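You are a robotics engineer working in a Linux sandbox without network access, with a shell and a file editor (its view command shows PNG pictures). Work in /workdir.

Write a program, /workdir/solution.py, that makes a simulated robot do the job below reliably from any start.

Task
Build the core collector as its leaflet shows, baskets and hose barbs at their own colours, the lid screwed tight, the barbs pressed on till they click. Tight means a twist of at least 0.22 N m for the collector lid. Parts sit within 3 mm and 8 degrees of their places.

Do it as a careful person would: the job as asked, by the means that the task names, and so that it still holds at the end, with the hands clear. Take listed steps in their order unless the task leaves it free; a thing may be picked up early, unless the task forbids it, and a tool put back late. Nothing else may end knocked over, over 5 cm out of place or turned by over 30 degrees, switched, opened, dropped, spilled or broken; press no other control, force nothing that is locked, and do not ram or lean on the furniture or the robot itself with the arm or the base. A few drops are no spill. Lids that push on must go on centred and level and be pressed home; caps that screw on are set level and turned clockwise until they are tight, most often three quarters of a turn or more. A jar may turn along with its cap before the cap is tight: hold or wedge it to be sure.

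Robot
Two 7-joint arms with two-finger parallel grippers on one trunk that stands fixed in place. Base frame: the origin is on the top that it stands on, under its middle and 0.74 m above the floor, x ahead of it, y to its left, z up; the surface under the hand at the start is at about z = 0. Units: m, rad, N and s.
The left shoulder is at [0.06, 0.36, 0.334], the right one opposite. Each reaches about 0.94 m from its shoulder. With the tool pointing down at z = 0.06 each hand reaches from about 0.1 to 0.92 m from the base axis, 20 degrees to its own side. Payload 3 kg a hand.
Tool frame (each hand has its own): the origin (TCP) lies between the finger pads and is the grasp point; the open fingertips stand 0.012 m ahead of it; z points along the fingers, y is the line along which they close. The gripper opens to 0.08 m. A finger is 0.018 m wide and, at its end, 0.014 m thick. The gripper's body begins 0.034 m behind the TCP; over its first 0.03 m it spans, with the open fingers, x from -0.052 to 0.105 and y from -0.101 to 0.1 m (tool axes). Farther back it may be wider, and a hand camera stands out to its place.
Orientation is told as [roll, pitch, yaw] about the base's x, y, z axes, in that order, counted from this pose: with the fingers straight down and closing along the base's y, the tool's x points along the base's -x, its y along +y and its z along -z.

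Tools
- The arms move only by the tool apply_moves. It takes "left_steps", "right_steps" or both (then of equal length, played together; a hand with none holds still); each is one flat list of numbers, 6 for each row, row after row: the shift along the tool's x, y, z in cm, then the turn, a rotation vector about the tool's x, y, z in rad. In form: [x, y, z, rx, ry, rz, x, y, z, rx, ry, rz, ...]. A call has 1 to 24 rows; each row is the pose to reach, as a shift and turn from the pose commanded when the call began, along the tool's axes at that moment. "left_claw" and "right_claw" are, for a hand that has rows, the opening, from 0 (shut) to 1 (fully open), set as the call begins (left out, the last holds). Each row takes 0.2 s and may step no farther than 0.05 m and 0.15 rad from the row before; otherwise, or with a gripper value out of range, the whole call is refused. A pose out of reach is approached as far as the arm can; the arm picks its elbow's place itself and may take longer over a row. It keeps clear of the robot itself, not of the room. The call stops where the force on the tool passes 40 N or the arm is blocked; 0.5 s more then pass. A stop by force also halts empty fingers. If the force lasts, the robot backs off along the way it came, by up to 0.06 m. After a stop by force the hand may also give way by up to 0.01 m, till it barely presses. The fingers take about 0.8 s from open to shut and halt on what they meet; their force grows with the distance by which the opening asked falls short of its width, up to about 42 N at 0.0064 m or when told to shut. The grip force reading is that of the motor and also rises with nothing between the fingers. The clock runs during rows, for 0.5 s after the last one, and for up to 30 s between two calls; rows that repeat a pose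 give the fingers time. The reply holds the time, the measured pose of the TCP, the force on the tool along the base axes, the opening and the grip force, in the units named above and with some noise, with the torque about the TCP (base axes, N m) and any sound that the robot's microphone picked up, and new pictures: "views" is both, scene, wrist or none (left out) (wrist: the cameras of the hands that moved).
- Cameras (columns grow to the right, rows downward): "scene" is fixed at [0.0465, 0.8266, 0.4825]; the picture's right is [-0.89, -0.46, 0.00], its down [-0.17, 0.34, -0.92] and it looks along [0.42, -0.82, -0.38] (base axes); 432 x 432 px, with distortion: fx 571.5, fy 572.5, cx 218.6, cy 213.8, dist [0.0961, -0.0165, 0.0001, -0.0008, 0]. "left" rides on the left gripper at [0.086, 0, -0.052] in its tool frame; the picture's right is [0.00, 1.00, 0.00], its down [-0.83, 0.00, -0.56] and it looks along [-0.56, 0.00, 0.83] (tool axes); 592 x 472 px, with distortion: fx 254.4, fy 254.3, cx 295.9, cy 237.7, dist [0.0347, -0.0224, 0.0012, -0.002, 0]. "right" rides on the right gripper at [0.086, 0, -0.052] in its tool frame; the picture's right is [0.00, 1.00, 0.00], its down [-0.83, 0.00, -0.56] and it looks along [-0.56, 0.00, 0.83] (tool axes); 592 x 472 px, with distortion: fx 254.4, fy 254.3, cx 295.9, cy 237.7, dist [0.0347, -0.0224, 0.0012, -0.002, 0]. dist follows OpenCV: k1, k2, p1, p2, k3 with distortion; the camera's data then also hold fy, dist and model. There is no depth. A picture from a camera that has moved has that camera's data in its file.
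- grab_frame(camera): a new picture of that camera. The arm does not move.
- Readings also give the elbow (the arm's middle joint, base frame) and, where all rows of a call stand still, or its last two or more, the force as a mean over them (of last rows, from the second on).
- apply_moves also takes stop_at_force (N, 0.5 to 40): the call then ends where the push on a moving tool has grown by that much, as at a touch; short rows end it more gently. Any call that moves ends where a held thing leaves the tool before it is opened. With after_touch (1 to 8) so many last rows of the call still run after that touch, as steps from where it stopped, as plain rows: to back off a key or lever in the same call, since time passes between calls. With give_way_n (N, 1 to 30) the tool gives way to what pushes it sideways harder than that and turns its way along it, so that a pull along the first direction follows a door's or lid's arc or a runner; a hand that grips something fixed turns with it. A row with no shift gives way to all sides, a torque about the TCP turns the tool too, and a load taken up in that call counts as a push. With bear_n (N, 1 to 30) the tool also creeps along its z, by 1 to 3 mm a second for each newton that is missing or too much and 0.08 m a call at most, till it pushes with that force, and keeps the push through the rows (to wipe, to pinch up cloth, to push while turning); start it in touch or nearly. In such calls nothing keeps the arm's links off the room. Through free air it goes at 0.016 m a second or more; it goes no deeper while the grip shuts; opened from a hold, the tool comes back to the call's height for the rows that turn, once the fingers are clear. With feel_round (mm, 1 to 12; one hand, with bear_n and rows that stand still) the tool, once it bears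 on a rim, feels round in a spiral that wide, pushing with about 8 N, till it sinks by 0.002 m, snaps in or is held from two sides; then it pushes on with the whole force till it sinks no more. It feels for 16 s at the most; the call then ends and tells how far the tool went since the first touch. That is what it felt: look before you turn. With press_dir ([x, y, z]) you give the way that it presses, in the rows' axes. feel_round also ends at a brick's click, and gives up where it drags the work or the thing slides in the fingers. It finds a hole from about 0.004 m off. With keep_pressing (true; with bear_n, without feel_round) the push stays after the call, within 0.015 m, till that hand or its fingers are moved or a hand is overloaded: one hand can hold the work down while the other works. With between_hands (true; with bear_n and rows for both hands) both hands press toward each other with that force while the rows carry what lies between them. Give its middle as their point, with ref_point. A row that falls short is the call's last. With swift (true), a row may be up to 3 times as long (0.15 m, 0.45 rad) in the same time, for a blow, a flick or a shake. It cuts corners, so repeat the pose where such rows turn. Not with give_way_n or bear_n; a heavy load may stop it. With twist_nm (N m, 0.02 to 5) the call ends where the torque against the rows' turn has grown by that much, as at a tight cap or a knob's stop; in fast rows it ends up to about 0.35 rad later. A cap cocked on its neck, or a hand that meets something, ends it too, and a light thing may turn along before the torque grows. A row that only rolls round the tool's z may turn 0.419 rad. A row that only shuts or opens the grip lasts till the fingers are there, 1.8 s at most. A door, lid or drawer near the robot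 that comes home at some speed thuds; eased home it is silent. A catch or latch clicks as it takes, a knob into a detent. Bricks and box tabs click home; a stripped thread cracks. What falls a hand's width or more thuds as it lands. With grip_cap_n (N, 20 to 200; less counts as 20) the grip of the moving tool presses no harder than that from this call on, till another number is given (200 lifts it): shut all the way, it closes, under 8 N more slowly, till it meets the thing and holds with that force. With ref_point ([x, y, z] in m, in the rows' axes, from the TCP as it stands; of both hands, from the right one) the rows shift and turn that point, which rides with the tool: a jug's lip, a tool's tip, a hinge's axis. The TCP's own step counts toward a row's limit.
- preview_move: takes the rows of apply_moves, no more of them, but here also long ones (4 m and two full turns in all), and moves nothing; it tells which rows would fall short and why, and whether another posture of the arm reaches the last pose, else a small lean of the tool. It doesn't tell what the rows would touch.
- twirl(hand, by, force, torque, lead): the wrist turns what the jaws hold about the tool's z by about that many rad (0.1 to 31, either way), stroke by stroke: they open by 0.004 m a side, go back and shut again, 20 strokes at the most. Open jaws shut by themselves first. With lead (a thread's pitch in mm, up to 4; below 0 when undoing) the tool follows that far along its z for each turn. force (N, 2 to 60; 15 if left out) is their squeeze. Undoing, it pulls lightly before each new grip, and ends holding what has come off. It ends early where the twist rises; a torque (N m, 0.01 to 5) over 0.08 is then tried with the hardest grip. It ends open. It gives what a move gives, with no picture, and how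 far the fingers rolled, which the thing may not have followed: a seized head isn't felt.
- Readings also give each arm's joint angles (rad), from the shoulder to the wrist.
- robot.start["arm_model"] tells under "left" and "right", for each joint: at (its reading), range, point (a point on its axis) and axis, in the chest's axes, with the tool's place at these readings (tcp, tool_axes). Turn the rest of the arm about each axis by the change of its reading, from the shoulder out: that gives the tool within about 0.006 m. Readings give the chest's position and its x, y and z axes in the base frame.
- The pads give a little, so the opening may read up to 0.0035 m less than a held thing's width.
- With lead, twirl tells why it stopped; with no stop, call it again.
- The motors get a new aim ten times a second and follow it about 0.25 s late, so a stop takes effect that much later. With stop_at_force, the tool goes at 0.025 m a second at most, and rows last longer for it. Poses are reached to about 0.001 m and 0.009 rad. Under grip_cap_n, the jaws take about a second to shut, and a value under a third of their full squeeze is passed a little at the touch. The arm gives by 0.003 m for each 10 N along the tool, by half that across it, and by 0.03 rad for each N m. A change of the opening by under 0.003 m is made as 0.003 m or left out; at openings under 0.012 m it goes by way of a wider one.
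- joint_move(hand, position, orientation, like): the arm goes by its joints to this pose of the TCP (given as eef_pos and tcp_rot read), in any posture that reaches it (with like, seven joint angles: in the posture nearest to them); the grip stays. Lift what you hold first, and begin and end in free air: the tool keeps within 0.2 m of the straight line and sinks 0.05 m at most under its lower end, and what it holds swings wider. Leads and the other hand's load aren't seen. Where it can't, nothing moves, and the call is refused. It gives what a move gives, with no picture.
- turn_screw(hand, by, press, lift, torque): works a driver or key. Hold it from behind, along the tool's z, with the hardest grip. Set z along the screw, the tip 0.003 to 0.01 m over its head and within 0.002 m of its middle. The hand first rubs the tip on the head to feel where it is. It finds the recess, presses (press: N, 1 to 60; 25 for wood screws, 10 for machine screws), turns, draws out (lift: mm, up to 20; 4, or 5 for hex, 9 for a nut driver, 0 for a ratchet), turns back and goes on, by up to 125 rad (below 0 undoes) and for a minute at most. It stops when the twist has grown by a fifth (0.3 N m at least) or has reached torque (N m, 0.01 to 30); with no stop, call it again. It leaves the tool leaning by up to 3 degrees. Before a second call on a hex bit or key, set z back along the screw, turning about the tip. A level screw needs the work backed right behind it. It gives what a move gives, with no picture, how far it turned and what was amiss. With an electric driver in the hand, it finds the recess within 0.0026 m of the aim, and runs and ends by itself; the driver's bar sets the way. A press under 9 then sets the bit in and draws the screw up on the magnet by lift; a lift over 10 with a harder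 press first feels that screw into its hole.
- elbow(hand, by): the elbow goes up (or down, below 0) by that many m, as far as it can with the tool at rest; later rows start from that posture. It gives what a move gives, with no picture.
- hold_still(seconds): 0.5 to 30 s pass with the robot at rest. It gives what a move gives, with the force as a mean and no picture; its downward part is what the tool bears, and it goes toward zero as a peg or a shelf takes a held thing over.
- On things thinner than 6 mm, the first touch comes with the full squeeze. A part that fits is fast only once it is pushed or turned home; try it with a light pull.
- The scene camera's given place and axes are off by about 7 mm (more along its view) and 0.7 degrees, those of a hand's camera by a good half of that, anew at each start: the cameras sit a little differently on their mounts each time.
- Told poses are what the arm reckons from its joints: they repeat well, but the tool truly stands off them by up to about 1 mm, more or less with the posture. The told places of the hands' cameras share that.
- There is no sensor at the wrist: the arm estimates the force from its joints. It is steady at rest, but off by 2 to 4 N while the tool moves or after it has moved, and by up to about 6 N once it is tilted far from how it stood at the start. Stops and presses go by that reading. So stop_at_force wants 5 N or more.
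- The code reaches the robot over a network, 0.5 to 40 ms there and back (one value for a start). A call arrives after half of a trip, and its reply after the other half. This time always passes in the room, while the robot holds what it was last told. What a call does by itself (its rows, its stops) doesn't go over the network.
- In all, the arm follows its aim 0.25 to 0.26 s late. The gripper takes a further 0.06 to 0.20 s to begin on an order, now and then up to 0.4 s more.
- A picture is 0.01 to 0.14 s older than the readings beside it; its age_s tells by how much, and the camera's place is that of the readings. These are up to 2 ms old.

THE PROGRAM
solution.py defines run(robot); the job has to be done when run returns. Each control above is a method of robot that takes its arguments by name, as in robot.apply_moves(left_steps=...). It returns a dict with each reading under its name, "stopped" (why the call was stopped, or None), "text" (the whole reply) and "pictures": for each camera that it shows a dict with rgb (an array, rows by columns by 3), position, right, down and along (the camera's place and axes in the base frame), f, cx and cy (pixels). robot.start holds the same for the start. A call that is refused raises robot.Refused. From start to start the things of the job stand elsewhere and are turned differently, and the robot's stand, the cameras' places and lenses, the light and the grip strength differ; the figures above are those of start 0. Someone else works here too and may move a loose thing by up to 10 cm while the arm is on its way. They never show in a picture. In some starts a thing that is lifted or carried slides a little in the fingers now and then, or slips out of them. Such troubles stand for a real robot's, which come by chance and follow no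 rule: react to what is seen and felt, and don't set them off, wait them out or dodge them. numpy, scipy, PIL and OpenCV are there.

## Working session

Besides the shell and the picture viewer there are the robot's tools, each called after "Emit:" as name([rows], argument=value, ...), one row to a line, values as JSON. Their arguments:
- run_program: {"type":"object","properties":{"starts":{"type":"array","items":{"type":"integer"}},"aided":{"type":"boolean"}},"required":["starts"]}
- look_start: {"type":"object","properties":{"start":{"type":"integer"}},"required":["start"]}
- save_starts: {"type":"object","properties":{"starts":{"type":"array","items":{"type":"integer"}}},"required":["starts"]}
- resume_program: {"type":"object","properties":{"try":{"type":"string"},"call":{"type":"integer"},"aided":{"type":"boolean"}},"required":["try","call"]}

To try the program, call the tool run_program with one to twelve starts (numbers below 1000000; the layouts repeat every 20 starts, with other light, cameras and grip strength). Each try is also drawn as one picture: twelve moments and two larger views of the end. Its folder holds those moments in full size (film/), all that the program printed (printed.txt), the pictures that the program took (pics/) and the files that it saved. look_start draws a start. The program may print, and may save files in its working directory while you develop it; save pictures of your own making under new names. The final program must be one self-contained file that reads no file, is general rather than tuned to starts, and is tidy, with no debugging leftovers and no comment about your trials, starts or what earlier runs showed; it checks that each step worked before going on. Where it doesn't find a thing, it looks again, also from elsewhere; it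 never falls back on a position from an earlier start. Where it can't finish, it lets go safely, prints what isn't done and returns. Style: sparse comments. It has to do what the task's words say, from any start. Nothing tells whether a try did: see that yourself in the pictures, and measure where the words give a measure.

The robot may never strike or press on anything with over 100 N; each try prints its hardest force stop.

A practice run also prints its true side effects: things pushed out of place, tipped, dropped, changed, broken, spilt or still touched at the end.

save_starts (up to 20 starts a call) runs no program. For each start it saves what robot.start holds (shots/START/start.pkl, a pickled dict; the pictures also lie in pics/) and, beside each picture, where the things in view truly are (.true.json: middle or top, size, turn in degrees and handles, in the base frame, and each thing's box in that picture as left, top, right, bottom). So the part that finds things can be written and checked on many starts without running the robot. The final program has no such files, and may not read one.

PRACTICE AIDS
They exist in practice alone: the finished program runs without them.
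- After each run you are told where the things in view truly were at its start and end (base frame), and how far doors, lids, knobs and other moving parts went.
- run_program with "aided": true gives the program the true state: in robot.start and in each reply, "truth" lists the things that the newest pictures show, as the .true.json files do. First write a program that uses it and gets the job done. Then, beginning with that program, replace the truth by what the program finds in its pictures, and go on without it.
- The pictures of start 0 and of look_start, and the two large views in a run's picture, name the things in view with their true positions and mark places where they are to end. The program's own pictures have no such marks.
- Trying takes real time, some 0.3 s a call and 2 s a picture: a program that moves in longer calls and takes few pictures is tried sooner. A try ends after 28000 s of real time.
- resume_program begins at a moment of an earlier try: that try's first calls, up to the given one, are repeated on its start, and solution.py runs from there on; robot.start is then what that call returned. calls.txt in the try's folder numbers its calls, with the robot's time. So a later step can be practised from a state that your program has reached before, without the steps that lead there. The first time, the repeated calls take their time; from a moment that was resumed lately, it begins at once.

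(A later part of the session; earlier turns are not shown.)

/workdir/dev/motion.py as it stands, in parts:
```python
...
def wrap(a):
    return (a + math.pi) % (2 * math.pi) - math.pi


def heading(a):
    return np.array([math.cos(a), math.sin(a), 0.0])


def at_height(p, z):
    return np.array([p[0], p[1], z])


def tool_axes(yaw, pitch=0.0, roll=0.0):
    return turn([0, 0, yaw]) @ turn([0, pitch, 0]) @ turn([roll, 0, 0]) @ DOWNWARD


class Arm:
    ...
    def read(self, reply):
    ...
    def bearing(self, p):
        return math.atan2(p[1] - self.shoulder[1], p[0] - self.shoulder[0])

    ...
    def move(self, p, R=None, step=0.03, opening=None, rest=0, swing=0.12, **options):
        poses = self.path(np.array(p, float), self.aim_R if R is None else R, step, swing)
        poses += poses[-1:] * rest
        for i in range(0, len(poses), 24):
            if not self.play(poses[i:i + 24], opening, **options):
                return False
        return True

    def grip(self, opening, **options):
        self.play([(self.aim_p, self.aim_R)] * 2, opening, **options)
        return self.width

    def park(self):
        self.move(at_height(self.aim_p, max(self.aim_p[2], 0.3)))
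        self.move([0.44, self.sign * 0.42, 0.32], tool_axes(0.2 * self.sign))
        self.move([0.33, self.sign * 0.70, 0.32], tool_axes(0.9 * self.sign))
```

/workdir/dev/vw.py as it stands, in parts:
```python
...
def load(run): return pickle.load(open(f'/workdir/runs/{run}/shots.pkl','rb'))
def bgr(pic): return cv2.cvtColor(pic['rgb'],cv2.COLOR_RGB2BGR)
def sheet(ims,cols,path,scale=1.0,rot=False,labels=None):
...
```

```bash
cd /workdir && cat dev/vw.py dev/ba.py dev/m1.py dev/m2.py dev/m4.py dev/m5.py dev/e4.py; nproc; free -g
```

```text
import pickle, cv2, numpy as np, sys
def load(run): return pickle.load(open(f'/workdir/runs/{run}/shots.pkl','rb'))
def bgr(pic): return cv2.cvtColor(pic['rgb'],cv2.COLOR_RGB2BGR)
def sheet(ims,cols,path,scale=1.0,rot=False,labels=None):
    out=[]
    H=max(i.shape[0] for i in ims); W=max(i.shape[1] for i in ims)
    for k,im in enumerate(ims):
        if rot: im=cv2.rotate(im,cv2.ROTATE_180)
        c=np.zeros((H,W,3),np.uint8); c[:im.shape[0],:im.shape[1]]=im if im.ndim==3 else im[...,None]
        c=cv2.resize(c,None,fx=scale,fy=scale,interpolation=cv2.INTER_CUBIC if scale>=1 else cv2.INTER_AREA)
        if labels is not None: cv2.putText(c,str(labels[k]),(4,16),0,0.5,(0,255,255),1)
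        out.append(c)
    while len(out)%cols: out.append(np.zeros_like(out[0]))
    cv2.imwrite(path,np.vstack([np.hstack(out[i:i+cols]) for i in range(0,len(out),cols)]))
import sys; sys.path.insert(0,'/workdir/dev')
from vw import *
from scipy.optimize import least_squares
from scipy.spatial.transform import Rotation as Rot
class Cam:
    def __init__(s,pic,cal=np.zeros(6)):
        s.pic=pic
        s.R0=np.array([pic['right'],pic['down'],pic['along']]).T
        u,_,vt=np.linalg.svd(s.R0); s.R0=u@vt
        s.p0=np.array(pic['position'],float)
        s.K=np.array([[pic['f'],0,pic['cx']],[0,pic['fy'],pic['cy']],[0,0,1]]); s.d=np.array(pic['dist'],float)
        s.set(cal)
    def set(s,cal):
        s.R=s.R0@Rot.from_rotvec(cal[3:6]).as_matrix(); s.p=s.p0+s.R0@cal[:3]
    def proj(s,P):
        Q=(np.asarray(P,float)-s.p)@s.R
        x,y=Q[...,0]/Q[...,2],Q[...,1]/Q[...,2]; r2=x*x+y*y
        k1,k2,p1,p2,k3=s.d
        g=1+r2*(k1+r2*(k2+r2*k3))
        return np.stack([s.K[0,0]*(x*g+2*p1*x*y+p2*(r2+2*x*x))+s.K[0,2], s.K[1,1]*(y*g+p1*(r2+2*y*y)+2*p2*x*y)+s.K[1,2]],-1)
    def norm(s,uv):
        n=cv2.undistortPointsIter(np.asarray(uv,float).reshape(-1,1,2),s.K,s.d,None,None,(3,30,1e-9)).reshape(-1,2)
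        return np.c_[n,np.ones(len(n))]
    def ray(s,uv):
        d=s.norm(uv)@s.R.T; return d/np.linalg.norm(d,axis=1)[:,None]
    def on(s,uv,z):
        d=s.ray(uv); return s.p+d*((z-s.p[2])/d[:,2])[:,None]
def calibrate(pics,verbose=True):
    sift=cv2.SIFT_create(contrastThreshold=0.015,enable_precise_upscale=True)
    cams=[Cam(p) for p in pics]; F=[]
    for p in pics:
        g=cv2.cvtColor(p['rgb'],cv2.COLOR_RGB2GRAY)
        m=np.full(g.shape,255,np.uint8); m[305:,:245]=0; m[305:,350:]=0; m[430:]=0
        k,d=sift.detectAndCompute(g,m); F.append((np.array([x.pt for x in k]),d))
    bf=cv2.BFMatcher(); M=[]
    for i in range(len(pics)):
        for j in range(i):
            if np.linalg.norm(cams[i].p-cams[j].p)<0.02: continue
            mm=[a for a,b in bf.knnMatch(F[i][1],F[j][1],k=2) if a.distance<0.7*b.distance]
            if len(mm)<6: continue
            a=cams[i].norm(F[i][0][[m.queryIdx for m in mm]]); b=cams[j].norm(F[j][0][[m.trainIdx for m in mm]])
            M.append((i,j,a/np.linalg.norm(a,axis=1)[:,None],b/np.linalg.norm(b,axis=1)[:,None]))
    def res(c):
        for k in cams: k.set(c)
        out=[]
        for i,j,a,b in M:
            da,db=a@cams[i].R.T,b@cams[j].R.T; t=cams[j].p-cams[i].p; t=t/np.linalg.norm(t)
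            na,nb=np.cross(t,da),np.cross(t,db)
            out.append(254*np.sum(na*db,1)/np.sqrt(np.sum(na*na,1)+np.sum(nb*nb,1)))
        return np.concatenate(out)
    c=np.zeros(6)
    for fs in (5,2,0.7,0.4):
        r=least_squares(res,c,loss='cauchy',f_scale=fs,x_scale=[1e-3]*3+[3e-3]*3); c=r.x
    e=res(c); J=r.jac
    if verbose: print('n',len(e),'inl',np.mean(abs(e)<1),'med',np.median(abs(e)),'cal mm',np.round(c[:3]*1e3,2),'deg',np.round(np.degrees(c[3:]),3),'sd',np.round(0.3*np.sqrt(np.diag(np.linalg.inv(J.T@J)))*np.r_[[1e3]*3,[57.3]*3],3))
    return c
if __name__=='__main__':
    s=load('003_start0')
    R=[x[2] for x in s if x[1]=='right' and x[0]!='fing']
    c=calibrate(R); calibrate(R[:13]); calibrate(R[13:]); calibrate(R[2:7])
    s2=load('002_start0'); calibrate([x[1]['pictures']['right'] for x in s2])
    c=calibrate(R+[x[1]['pictures']['right'] for x in s2])
    cl=calibrate([x[2] for x in s[33:47] ])
    np.save('dev/cal0.npy',np.array([c,cl]))
from ba import *
from scipy.ndimage import map_coordinates
def circ(c,r,z,n=120,a0=0,a1=2*np.pi):
    a=np.linspace(a0,a1,n,endpoint=False)
    return np.c_[c[0]+r*np.cos(a),c[1]+r*np.sin(a),np.full(n,z)]
def overlay(cam,curves,box=None,k=4,dots=False):
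    im=bgr(cam.pic)
    if box is None:
        u=np.vstack([cam.proj(c) for c in curves]); box=[max(0,int(u[:,0].min())-12),max(0,int(u[:,1].min())-12),min(592,int(u[:,0].max())+12),min(472,int(u[:,1].max())+12)]
    x0,y0,x1,y1=box
    c=cv2.resize(im[y0:y1,x0:x1],None,fx=k,fy=k,interpolation=cv2.INTER_CUBIC)
    cols=[(0,0,255),(0,255,0),(255,0,0),(0,255,255),(255,0,255),(255,255,0),(0,128,255)]
    for i,cv in enumerate(curves):
        for u in (cam.proj(cv)-[x0,y0]+0.5)*k-0.5:
            if abs(u).max()<1e4: cv2.circle(c,(int(round(u[0])),int(round(u[1]))),1,cols[i%7],-1)
    return cv2.rotate(c,cv2.ROTATE_180)
if __name__=='__main__':
    s=load('003_start0'); cal=np.r_[-2.3e-3,1.25e-3,-0.09e-3,np.radians([-0.058,-0.31,0.134])]
    c=(0.27,0)
    cur=[circ(c,.058,.056),circ(c,.054,.056),circ(c,.066,.040),circ(c,.066,.036),circ(c,.068,.018),circ(c,.068,.008),circ(c,.005,.068,20)]
    ims=[overlay(Cam(s[i][2],cal),cur,k=k) for i,k in ((12,4),(2,4),(11,4),(8,3))]
    sheet(ims,2,'/workdir/v/a.png')
from m1 import *
def search(img,u,n,reach,sign):
    t=np.arange(-reach-1,reach+1.01,0.5)
    xy=u[:,None]+t[None,:,None]*n[:,None]
    v=map_coordinates(img,[xy[...,1],xy[...,0]],order=1,mode='nearest')
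    g=v[:,2:]-v[:,:-2]; t=t[1:-1]
    g=np.where(sign[:,None]==0,abs(g),g*sign[:,None])
    k=np.argmax((g*np.exp(-0.5*(t/reach)**2))[:,1:-1],1)+1
    i=np.arange(len(u))
    a,b,c=g[i,k-1],g[i,k],g[i,k+1]
    ok=(b>=a)&(b>=c)
    d=0.25*(a-c)/np.minimum(a-2*b+c,-1e-9)
    return t[k]+np.clip(d,-.5,.5),np.where(ok,b,0)
def inside(u): return (u[:,0]>4)&(u[:,0]<587)&(u[:,1]>4)&(u[:,1]<425)&~((u[:,1]>305)&((u[:,0]<235)|(u[:,0]>375)))
def hit_r(cam,P,z,c):
    d=P-cam.p; Q=cam.p+d*((z-cam.p[2])/d[:,2])[:,None]; return np.hypot(Q[:,0]-c[0],Q[:,1]-c[1])
def run(pics,x0,free,names):
    cams=[Cam(p) for p in pics]
    G=[cv2.GaussianBlur(cv2.cvtColor(p['rgb'],cv2.COLOR_RGB2GRAY).astype(np.float32),(0,0),0.6) for p in pics]
    x=x0.copy(); N=180; a=np.linspace(0,2*np.pi,N,endpoint=False); E=np.c_[np.cos(a),np.sin(a),0*a]
    def pts(x,k):
        r,z=[(x[8],x[10]),(x[9],x[10]),(x[11],x[12])][k]
        return np.r_[x[6:8],z]+r*E
    for reach in (6,4,3,2,2,1.5):
        obs=[]
        for ci,cam in enumerate(cams):
            cam.set(x[:6]); c=x[6:8]
            for k in range(3):
                P=pts(x,k); u=cam.proj(P); T=cam.proj(P+1e-4*np.c_[-E[:,1],E[:,0],0*a])-u
                n=np.c_[T[:,1],-T[:,0]]; n/=np.linalg.norm(n,axis=1)[:,None]; n*=np.sign(np.sum(n*(cam.proj(P+1e-4*E)-u),1))[:,None]
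                far=np.sum((P-cam.p)*E,1)
                if k==0: vis=np.ones(N,bool); sg=np.where(far>0.02,1,0)
                if k==1: vis=hit_r(cam,P,x[12],c)>x[11]+0.001; vis&=far>0; sg=-np.ones(N)
                if k==2: vis=(hit_r(cam,P,x[10],c)>x[9]+0.001)&((far>0)|(far<-0.03)); sg=-np.ones(N)
                vis&=inside(u)
                if vis.sum()<3: continue
                d,s=search(G[ci],u[vis],n[vis],reach,sg[vis]); ok=s>5
                idx=np.nonzero(vis)[0][ok]
                obs.append((ci,k,idx,u[idx]+d[ok,None]*n[idx],n[idx]))
        def res(y):
            xx=x.copy(); xx[free]=y
            for cam in cams: cam.set(xx[:6])
            return np.concatenate([np.sum((cams[ci].proj(pts(xx,k)[idx])-q)*n,1) for ci,k,idx,q,n in obs])
        r=least_squares(res,x[free],loss='cauchy',f_scale=max(0.3,reach/6),x_scale=1e-3); x[free]=r.x
    e=res(x[free]); sd=0.3*np.sqrt(np.diag(np.linalg.inv(r.jac.T@r.jac)))
    print('med',np.median(abs(e)),len(e)); print(' '.join(f'{names[i]}={x[i]*1e3:.2f}({s*1e3:.2f})' for i,s in zip(free,sd)))
    o=0
    for ci,k,idx,q,n in obs:
        print((ci,k,len(idx),round(float(np.median(e[o:o+len(idx)])),2),round(float(np.median(abs(e[o:o+len(idx)]))),2)),end=' '); o+=len(idx)
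    print()
    return x
if __name__=='__main__':
    s=load('003_start0'); s2=load('002_start0')
    pics=[s[i][2] for i in (0,1,2,3,4,5,6,7,8,9,10)]+[s2[i][1]['pictures']['right'] for i in (8,9,10,13)]
    x=np.r_[-2.3e-3,1.25e-3,-0.09e-3,np.radians([-0.058,-0.31,0.134]),0.27,0,.054,.0575,.056,.066,.040]
    names='tx ty tz rx ry rz cx cy rin rout zrim rfl zfl'.split()
    x=run(pics,x,list(range(13)),names)
    np.save('cupfit.npy',x)
    x2=run(pics[2:7],x,list(range(8)),names)
    x2=run([pics[i] for i in(0,2,4)],x,list(range(8)),names)
    ms=[]
    for sh in s:
        cam=Cam(sh[2]); last=sh[3]; Rt=Rot.from_euler('xyz',last[sh[1]+'_tcp_rot']).as_matrix()@np.diag([-1,1,-1])
        ms.append(np.r_[Rt.T@(cam.p0-last[sh[1]+'_eef_pos']),Rot.from_matrix(Rt.T@cam.R0).as_rotvec()])
    ms=np.array(ms); print(ms.mean(0),ms.std(0),Rot.from_rotvec(ms.mean(0)[3:]).as_matrix())
from m2 import *
import io,contextlib
np.set_printoptions(precision=2,suppress=True,linewidth=200)
Rn=np.array([[0,-0.8269,-0.5624],[1,0,0],[0,-0.5624,0.8269]])
def fixpic(sh,mode):
    pic=dict(sh[2]); last=sh[3]; Rt=Rot.from_euler('xyz',last[sh[1]+'_tcp_rot']).as_matrix()@np.diag([-1,1,-1])
    if mode==1: Rt=Cam(pic).R0@Rn.T
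    if mode>=1: pic['position']=last[sh[1]+'_eef_pos']+Rt@[0.086,0,-0.052]
    if mode==2: pic['right'],pic['down'],pic['along']=(Rt@Rn).T
    return pic
names='tx ty tz rx ry rz cx cy rin rout zrim rfl zfl'.split()
if __name__=='__main__':
  for run_,side,ids in [(r,a,b) for r in ('004_start1','004_start6') for a,b in (('right',range(0,10)),('left',range(25,35)))]+[('003_start0','right',list(range(11))+[15])]:
    s=load(run_)
    for mode in (0,1,2):
        c=(0.27,0.05 if run_[-1]=='6' else 0)
        x=np.r_[np.zeros(6),c[0],c[1],.054,.058,.054,.066,.038]
        pics=[fixpic(s[i],mode) for i in ids]
        with contextlib.redirect_stdout(io.StringIO()):
            for k in range(3): x=run(pics,x,list(range(8)),names)
        b=io.StringIO()
        with contextlib.redirect_stdout(b): x=run(pics,x,list(range(8))+[10,12],names)
        print(run_,side,mode,' '.join(b.getvalue().split('\n')[:2]))
        if mode==1: np.save(f'cal_{run_}_{side}.npy',x)
from m4 import *
def cams_of(run_):
    s=load(run_); out=[]
    for sh in s:
        out.append(Cam(fixpic(sh,1),np.load(f'cal_{run_}_{sh[1]}.npy')[:6]))
    return s,out
def crop(cam,P,half,k):
    u=cam.proj(np.array([P]))[0]; x0,y0=int(max(0,min(592-2*half,u[0]-half))),int(max(0,min(472-2*half,u[1]-half)))
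    return [x0,y0,x0+2*half,y0+2*half]
if __name__=='__main__':
    s,C=cams_of('004_start1'); s6,C6=cams_of('004_start6')
    ims=[]
    for i in (22,24,48,50):
        n='vacuum hose barb' if i<25 else 'probe hose barb'; c=s[i][4][n]['centre']
        cur=[circ(c,.0085,.008,24),circ(c,.0085,.026,24),circ(c,.003,.041,12)]
        ims.append(overlay(C[i],cur,crop(C[i],c,40,6),6))
    for i in (22,23,24,21,47,48,49,50):
        n='vacuum hose barb' if i<25 else 'probe hose barb'; c=s6[i][4][n]['centre']
        ims.append(overlay(C6[i],[np.array([c])],crop(C6[i],c,40,6),6))
    sheet(ims,4,'/workdir/v/a.png')
    ims=[]
    for i in (42,43,44,45):
        c=np.array(s[i][4]['collector lid']['centre'])
        cur=[circ(c,.0645,.008),circ(c,.0645,.044),circ(c,.015,.062,40),circ(c,.015,.044,40),circ(c+[0,.045,0],.01,.044,30),circ(c-[0,.045,0],.01,.044,30),circ(c+[0,.045,0],.003,.054,12),circ(c-[0,.045,0],.003,.054,12)]
        ims.append(overlay(C[i],cur,crop(C[i],c,150,3),3))
    sheet(ims,2,'/workdir/v/b.png')

import pickle
def run(robot):
    L, R = Arm(robot, "left"), Arm(robot, "right")
    shots = []
    T = {t["name"]: t for t in robot.start["truth"]}
    def snap(a, tag):
        r = robot.grab_frame(camera=a.side)
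        T.update({t["name"]: t for t in r["truth"]})
        shots.append((tag, a.side, r["pictures"][a.side], {k: v for k, v in a.reply.items() if k not in ("pictures", "truth")}, dict(T)))
    for a in (L, R):
        a.move(at_height(a.aim_p, max(a.aim_p[2], 0.31)))
    order = sorted((L, R), key=lambda a: a.sign * a.aim_p[1], )
    for a in order:
        a.move([0.40, a.sign * 0.2, 0.31], tool_axes(0, 0.3), rest=1)
    for a in order:
        snap(a, "ov")
    L.park()
    cup = np.array(T["collector cup"]["centre"])
    a = R
    for rel, back, z, pitch in ((-1.2, -0.02, 0.14, 0), (0.3, -0.02, 0.14, 0), (1.8, -0.02, 0.14, 0), (0, 0.0, 0.15, 0.5)):
        yaw = a.bearing(cup) + rel
        a.move(at_height(cup - back * heading(yaw), z), tool_axes(yaw, pitch), rest=1)
        snap(a, "cup")
    pickle.dump(shots, open("shots.pkl", "wb"))
2
               total        used        free      shared  buff/cache   available
Mem:               3           0           3           0           0           3
Swap:              0           0           0
```

View /workdir/start0/pics/000_scene.png

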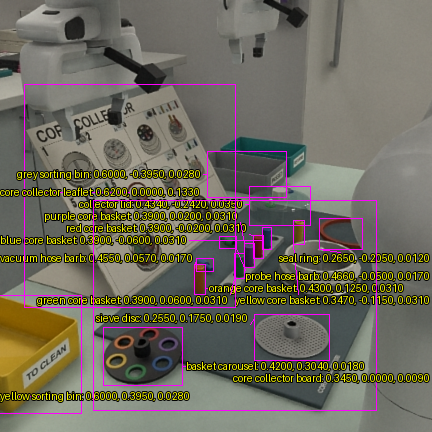

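```bash
cd /workdir && cat > dev/t1.py <<'EOF'
from vw import *
ims=[];lab=[]
for n in (0,2,3,4,8,10):
    s=load(f'005_start{n}')
    for sh in s[:2]:
        ims.append(bgr(sh[2])); lab.append(f'{n} {sh[1]}')
sheet(ims,4,'/workdir/v/a.png',scale=0.8,rot=True,labels=lab)
s=load('005_start0')
for k,v in s[-1][4].items(): print(k,v)
EOF
cd dev && python3 t1.py; cat ../runs/005_start0/printed.txt; cat ../runs/005_start0/calls.txt
```

```text
sieve disc {'name': 'sieve disc', 'centre': [0.255, 0.175, 0.019], 'size': [0.105, 0.105, 0.022], 'yaw': 149.0, 'tilt': 0, 'foot_top_z': [0.008, 0.03]}
basket carousel {'name': 'basket carousel', 'centre': [0.42, 0.304, 0.018], 'size': [0.105, 0.105, 0.023], 'yaw': -71.0, 'tilt': 7, 'foot_top_z': [-0.002, 0.037]}
red core basket {'name': 'red core basket', 'centre': [0.39, -0.02, 0.031], 'size': [0.017, 0.017, 0.046], 'yaw': -90.0, 'tilt': 0, 'foot_top_z': [0.008, 0.054]}
orange core basket {'name': 'orange core basket', 'centre': [0.43, 0.125, 0.031], 'size': [0.017, 0.017, 0.046], 'yaw': -114.0, 'tilt': 0, 'foot_top_z': [0.008, 0.054]}
yellow core basket {'name': 'yellow core basket', 'centre': [0.347, -0.115, 0.031], 'size': [0.017, 0.017, 0.046], 'yaw': -74.0, 'tilt': 0, 'foot_top_z': [0.008, 0.054]}
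green core basket {'name': 'green core basket', 'centre': [0.39, 0.06, 0.031], 'size': [0.017, 0.017, 0.046], 'yaw': -90.0, 'tilt': 0, 'foot_top_z': [0.008, 0.054]}
blue core basket {'name': 'blue core basket', 'centre': [0.39, -0.06, 0.031], 'size': [0.017, 0.017, 0.046], 'yaw': -90.0, 'tilt': 0, 'foot_top_z': [0.008, 0.054]}
purple core basket {'name': 'purple core basket', 'centre': [0.39, 0.02, 0.031], 'size': [0.017, 0.017, 0.046], 'yaw': -90.0, 'tilt': 0, 'foot_top_z': [0.008, 0.054]}
seal ring {'name': 'seal ring', 'centre': [0.265, -0.205, 0.012], 'size': [0.131, 0.131, 0.008], 'yaw': -90.0, 'tilt': 0, 'foot_top_z': [0.008, 0.016]}
collector lid {'name': 'collector lid', 'centre': [0.434, -0.242, 0.035], 'size': [0.129, 0.129, 0.054], 'yaw': -94.0, 'tilt': 0, 'foot_top_z': [0.008, 0.062]}
vacuum hose barb {'name': 'vacuum hose barb', 'centre': [0.455, 0.057, 0.017], 'size': [0.017, 0.017, 0.033], 'yaw': 159.0, 'tilt': 90, 'foot_top_z': [0.008, 0.025]}
probe hose barb {'name': 'probe hose barb', 'centre': [0.466, -0.05, 0.017], 'size': [0.017, 0.017, 0.033], 'yaw': -19.0, 'tilt': 90, 'foot_top_z': [0.008, 0.025]}
core collector leaflet {'name': 'core collector leaflet', 'centre': [0.62, 0.0, 0.133], 'size': [0.42, 0.193, 0.265], 'yaw': -90.0, 'tilt': 0, 'foot_top_z': [0.0, 0.265]}
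yellow sorting bin {'name': 'yellow sorting bin', 'centre': [0.6, 0.395, 0.028], 'size': [0.13, 0.2, 0.055], 'yaw': -90.0, 'tilt': 0, 'foot_top_z': [0.0, 0.055]}
grey sorting bin {'name': 'grey sorting bin', 'centre': [0.6, -0.395, 0.028], 'size': [0.13, 0.2, 0.055], 'yaw': -90.0, 'tilt': 0, 'foot_top_z': [0.0, 0.055]}
core collector board {'name': 'core collector board', 'centre': [0.345, 0.0, 0.009], 'size': [0.58, 0.34, 0.017], 'yaw': -90.0, 'tilt': 0, 'foot_top_z': [0.0, 0.017]}
collector cup {'name': 'collector cup', 'centre': [0.27, 0.0, 0.038], 'size': [0.136, 0.136, 0.06], 'yaw': -90.0, 'tilt': 0, 'foot_top_z': [0.008, 0.068]}
blue sorting bin {'name': 'blue sorting bin', 'centre': [0.6, 0.55, 0.028], 'size': [0.13, 0.2, 0.055], 'yaw': -90.0, 'tilt': 0, 'foot_top_z': [0.0, 0.055]}
1 0.8 s apply_moves
2 1.5 s apply_moves
3 3.0 s apply_moves
4 4.8 s apply_moves
5 4.8 s grab_frame
6 4.9 s grab_frame
7 5.6 s apply_moves
8 7.8 s apply_moves
9 10.6 s apply_moves
10 13.4 s apply_moves
11 13.4 s grab_frame
12 16.8 s apply_moves
13 16.8 s grab_frame
14 20.1 s apply_moves
15 20.2 s grab_frame
16 24.9 s apply_moves
17 25.0 s grab_frame
```

View /workdir/v/a.png

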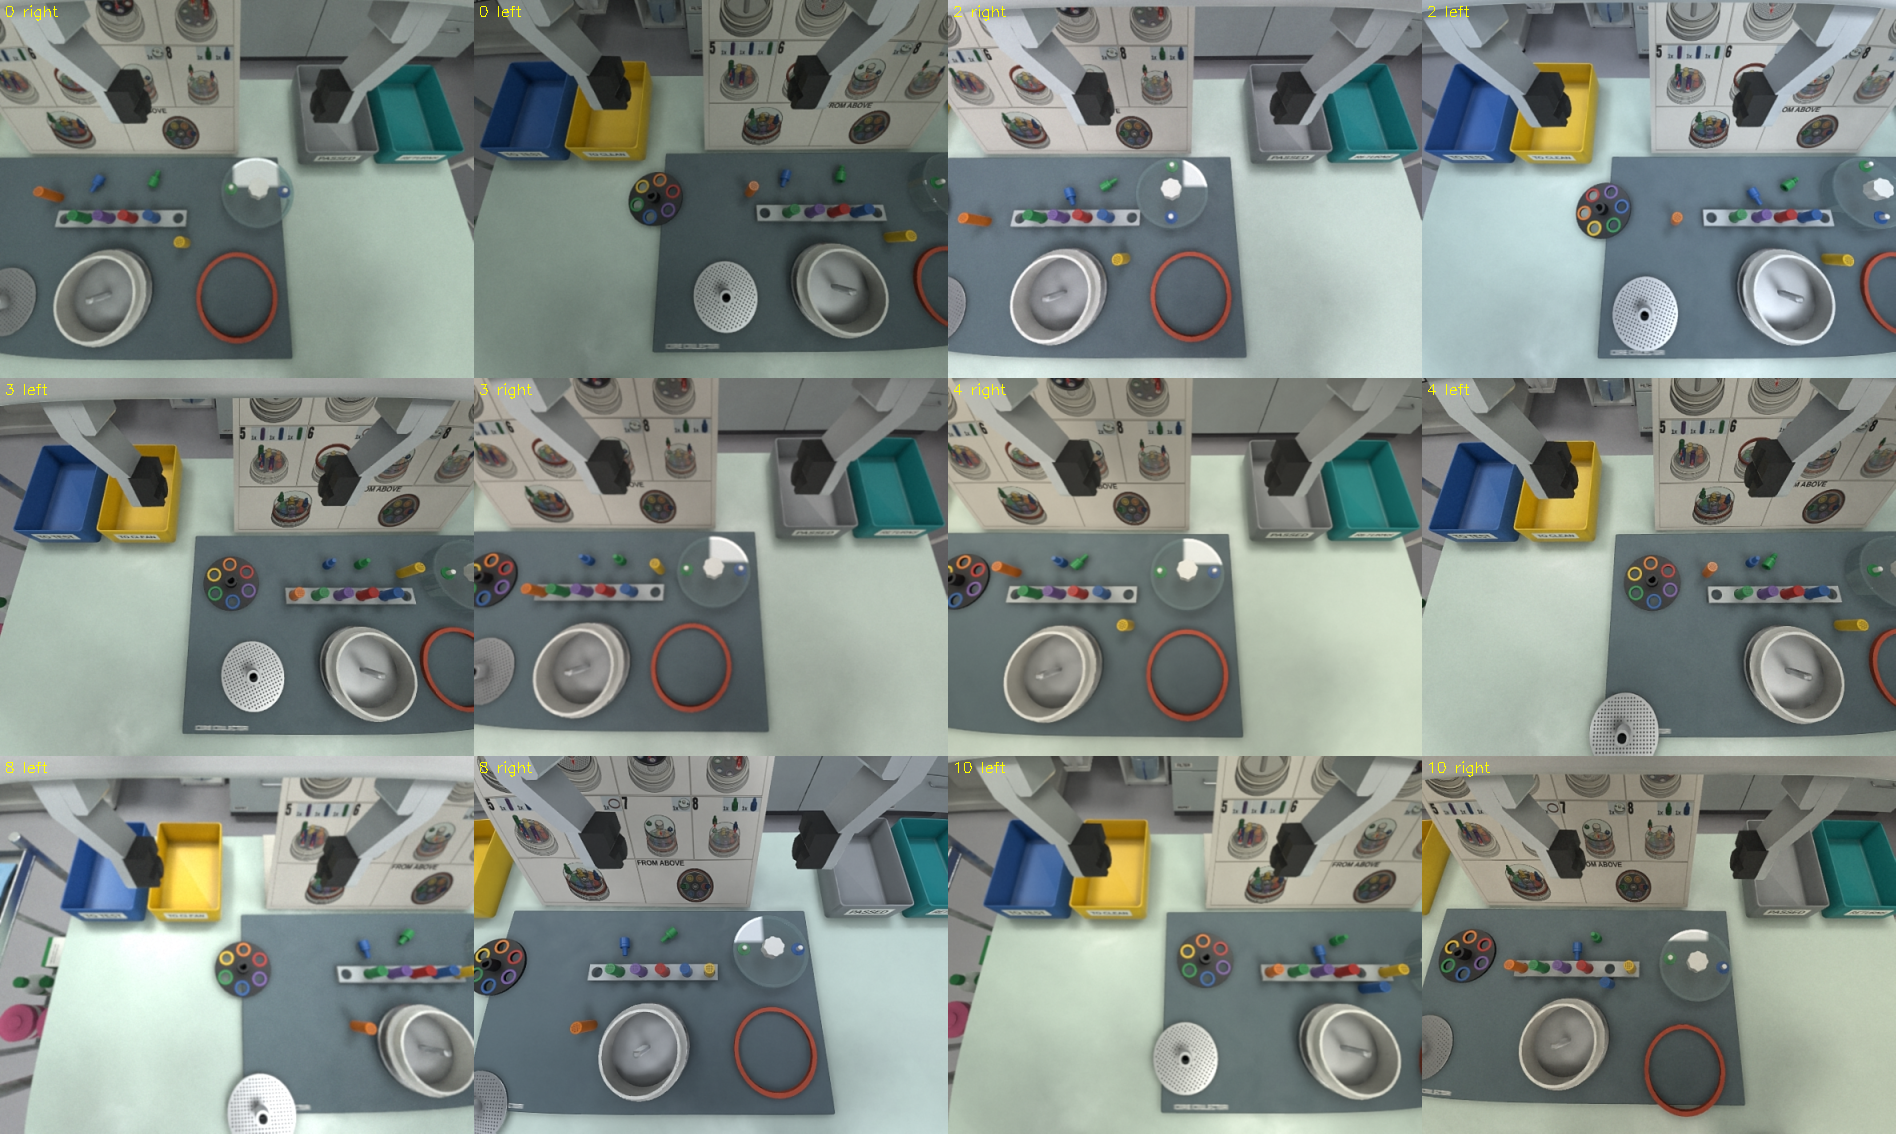

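```bash
cd /workdir && cat > dev/harness.py <<'EOF'


import pickle as _pickle, time as _time, traceback as _tb
class _Tap:
    def __init__(s, robot):
        s._r = robot; s.start = robot.start; s.Refused = robot.Refused
        s.shots = []; s.last = robot.start; s.tag = ""; s.n = 0; s.lines = []
        s.T = {t["name"]: t for t in robot.start.get("truth", [])}
    def note(s, *a):
        s.lines.append("   # " + " ".join(str(x) for x in a))
    def __getattr__(s, name):
        f = getattr(s._r, name)
        def call(*a, **k):
            s.n += 1
            brief = {x: (round(v, 4) if isinstance(v, float) else v) for x, v in k.items() if not x.endswith("_steps")}
            try:
                r = f(*a, **k)
            except Exception as e:
                s.lines.append(f"{s.n} {name} {brief} RAISED {e}")
                raise
            s.T.update({t["name"]: t for t in r.get("truth") or []})
            if "left_eef_pos" in r:
                s.last = r
                for side in ("left", "right"):
                    if side + "_steps" in k or k.get("hand") == side:
                        rows = len(k.get(side + "_steps", [])) // 6
                        s.lines.append(f"{s.n} t{r['t']:.1f} {name} {side} rows{rows} {brief} p{r[side+'_eef_pos']} r{r[side+'_tcp_rot']} F{r[side+'_ft_force']} M{r[side+'_moment']} w{r[side+'_width']} g{r[side+'_grasp_force']} q{[round(x,1) for x in r[side+'_joint angles']]}")
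                txt = [l for l in r["text"].split("\n") if l and not l.startswith(("left_", "right_", "t:", "chest"))]
                if txt and txt != ["Done."]: s.lines.append("      > " + " | ".join(txt)[:700])
            for cam, pic in (r.get("pictures") or {}).items():
                s.lines.append(f"{s.n} picture {len(s.shots)} {cam} {s.tag}")
                s.shots.append((s.tag, cam, pic, {x: v for x, v in s.last.items() if x not in ("pictures", "truth")}, dict(s.T)))
            return r
        return call
_inner = run
def run(robot):
    tap = _Tap(robot)
    global TAP
    TAP = tap
    try:
        _inner(tap)
    except Exception:
        tap.lines.append(_tb.format_exc()); print(_tb.format_exc()[-600:])
    finally:
        open("log.txt", "w").write("\n".join(tap.lines) + "\n")
        for sh in tap.shots:
            sh[2]["png"] = cv2.imencode(".png", sh[2]["rgb"])[1]
        _pickle.dump([(a, b, {k: v for k, v in c.items() if k != "rgb"}, d, e) for a, b, c, d, e in tap.shots], open("shots.pkl", "wb"))
EOF
python3 - <<'EOF'
import re
p='/workdir/dev/vw.py'
s=open(p).read()
s=s.replace("def load(run): return pickle.load(open(f'/workdir/runs/{run}/shots.pkl','rb'))","""def load(run):
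    s=pickle.load(open(f'/workdir/runs/{run}/shots.pkl','rb'))
    for sh in s:
        if 'rgb' not in sh[2]: sh[2]['rgb']=cv2.imdecode(sh[2].pop('png'),1)
    return s""")
open(p,'w').write(s)
EOF
cat > dev/e5.py <<'EOF'


def run(robot):
    L, R = Arm(robot, "left"), Arm(robot, "right")
    T = robot.T
    def snap(a, tag):
        robot.tag = tag
        robot.grab_frame(camera=a.side)
    def C(n): return np.array(T[n]["centre"])
    def tell(n): robot.note(n, T[n])
    for a in (L, R):
        a.move(at_height(a.aim_p, max(a.aim_p[2], 0.31)))
    for a in sorted((L, R), key=lambda a: a.sign * a.aim_p[1]):
        a.move([0.40, a.sign * 0.2, 0.31], tool_axes(0, 0.3), rest=1)
    for a in (L, R): snap(a, "ov")
    L.park()
    a = R
    cup = C("collector cup")
    def pick(n, z, yaw, opening, hover=0.13, **k):
        for _ in range(2):
            a.move(at_height(C(n), hover), tool_axes(yaw), opening=opening, rest=1); snap(a, "hover " + n)
        a.move(at_height(C(n), z + 0.03), step=0.02, rest=1); snap(a, "near " + n); tell(n)
        a.move(at_height(C(n), z), step=0.008, rest=1); snap(a, "at " + n)
        a.grip(0, **k); snap(a, "grip " + n); tell(n)
        a.move(at_height(a.aim_p, hover), step=0.02, rest=1); snap(a, "held " + n); tell(n)
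    def down(z, f=8, **k):
        return a.move(at_height(a.aim_p, z), step=0.004, stop_at_force=f, **k)
    n = "sieve disc"
    pick(n, 0.027, a.bearing(C(n)), 0.05)
    a.move(at_height(cup, 0.13), tool_axes(a.bearing(cup)))
    a.move(at_height(cup, 0.095), step=0.01, rest=1); snap(a, "over " + n); tell(n)
    down(0.022); snap(a, "in " + n); tell(n)
    a.grip(0.035); a.move(at_height(cup, 0.13), step=0.015, rest=1); snap(a, "done " + n); tell(n)
    n = "basket carousel"
    tell(n)
    dy = wrap(math.radians(-90 - T[n]["yaw"]))
    yaw = a.bearing(C(n)) - dy / 2
    pick(n, 0.027, yaw, 0.05)
    a.move(at_height(cup, 0.13), tool_axes(yaw + dy))
    a.move(at_height(cup, 0.095), step=0.01, rest=1); snap(a, "over " + n); tell(n)
    down(0.022); snap(a, "in " + n); tell(n)
    a.grip(0.035); a.move(at_height(cup, 0.13), step=0.015, rest=1); snap(a, "done " + n); tell(n)
    for col, ang in (("yellow", 30), ("orange", -30), ("red", -90), ("purple", -150), ("blue", 150), ("green", 90)):
        n = col + " core basket"
        pick(n, 0.047, math.pi / 2, 0.035)
        ang = math.radians(ang)
        hole = cup + 0.034 * heading(ang)
        yaw = min((ang - math.pi / 2, ang + math.pi / 2), key=lambda y: abs(wrap(y - a.bearing(cup) - 0.785)))
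        a.move(at_height(hole, 0.13), tool_axes(yaw))
        a.move(at_height(hole, 0.095), step=0.01, rest=1); snap(a, "over " + n); tell(n)
        down(0.04, 6); snap(a, "in " + n); tell(n)
        a.grip(0.028); a.move(at_height(hole, 0.13), step=0.015, rest=1); snap(a, "done " + n); tell(n)
EOF
cat dev/motion.py dev/e5.py dev/harness.py > solution.py; python3 -c "import ast;ast.parse(open('solution.py').read())"
```

```text
(no output)
```

Emit:
run_program(starts=[3], aided=true)

```text
start 3: the program ran to its end; ended at 160 s after 169 calls; force stops 1, the hardest at 40 N; side effects: none; picture: runs/006_start3/film.png
truly, at the start (base frame, m): sieve disc middle [0.259, 0.178, 0.019], turned -66.0 degrees; basket carousel middle [0.415, 0.215, 0.02], turned -55.0 degrees; red core basket middle [0.39, -0.02, 0.031], turned -90.0 degrees; orange core basket middle [0.39, 0.1, 0.031], turned -90.0 degrees; yellow core basket middle [0.433, -0.105, 0.031], turned 97.0 degrees; green core basket middle [0.39, 0.06, 0.031], turned -90.0 degrees; blue core basket middle [0.39, -0.06, 0.031], turned -90.0 degrees; purple core basket middle [0.39, 0.02, 0.031], turned -90.0 degrees; seal ring middle [0.27, -0.168, 0.012], turned -102.0 degrees; collector lid middle [0.425, -0.205, 0.035], turned -90.0 degrees; vacuum hose barb middle [0.45, 0.03, 0.025], turned -90.0 degrees; probe hose barb middle [0.45, -0.03, 0.025], turned -90.0 degrees; core collector leaflet middle [0.62, 0.0, 0.133], turned -90.0 degrees; grey sorting bin middle [0.6, -0.395, 0.028], turned -90.0 degrees; yellow sorting bin middle [0.6, 0.395, 0.028], turned -90.0 degrees; teal sorting bin middle [0.6, -0.55, 0.028], turned -90.0 degrees
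truly, at the end (base frame, m): sieve disc middle [0.269, -0.001, 0.031], turned -76.0 degrees; basket carousel middle [0.268, -0.001, 0.054], turned -89.0 degrees; red core basket middle [0.268, -0.037, 0.047], turned 13.0 degrees; orange core basket middle [0.299, -0.019, 0.047], turned -116.0 degrees; yellow core basket middle [0.3, 0.017, 0.047], turned 127.0 degrees; green core basket middle [0.268, 0.034, 0.047], turned -1.0 degrees; blue core basket middle [0.232, 0.011, 0.064], turned -139.0 degrees; purple core basket middle [0.238, -0.019, 0.047], turned -60.0 degrees; seal ring middle [0.27, -0.168, 0.012], turned -102.0 degrees; collector lid middle [0.425, -0.205, 0.035], turned -90.0 degrees; vacuum hose barb middle [0.45, 0.03, 0.025], turned -90.0 degrees; probe hose barb middle [0.45, -0.03, 0.025], turned -90.0 degrees; collector cup middle [0.268, -0.001, 0.038], turned -90.0 degrees; core collector board middle [0.345, 0.0, 0.009], turned -90.0 degrees; core collector leaflet middle [0.62, 0.0, 0.133], turned -90.0 degrees; blue sorting bin middle [0.6, 0.55, 0.028], turned -90.0 degrees
```

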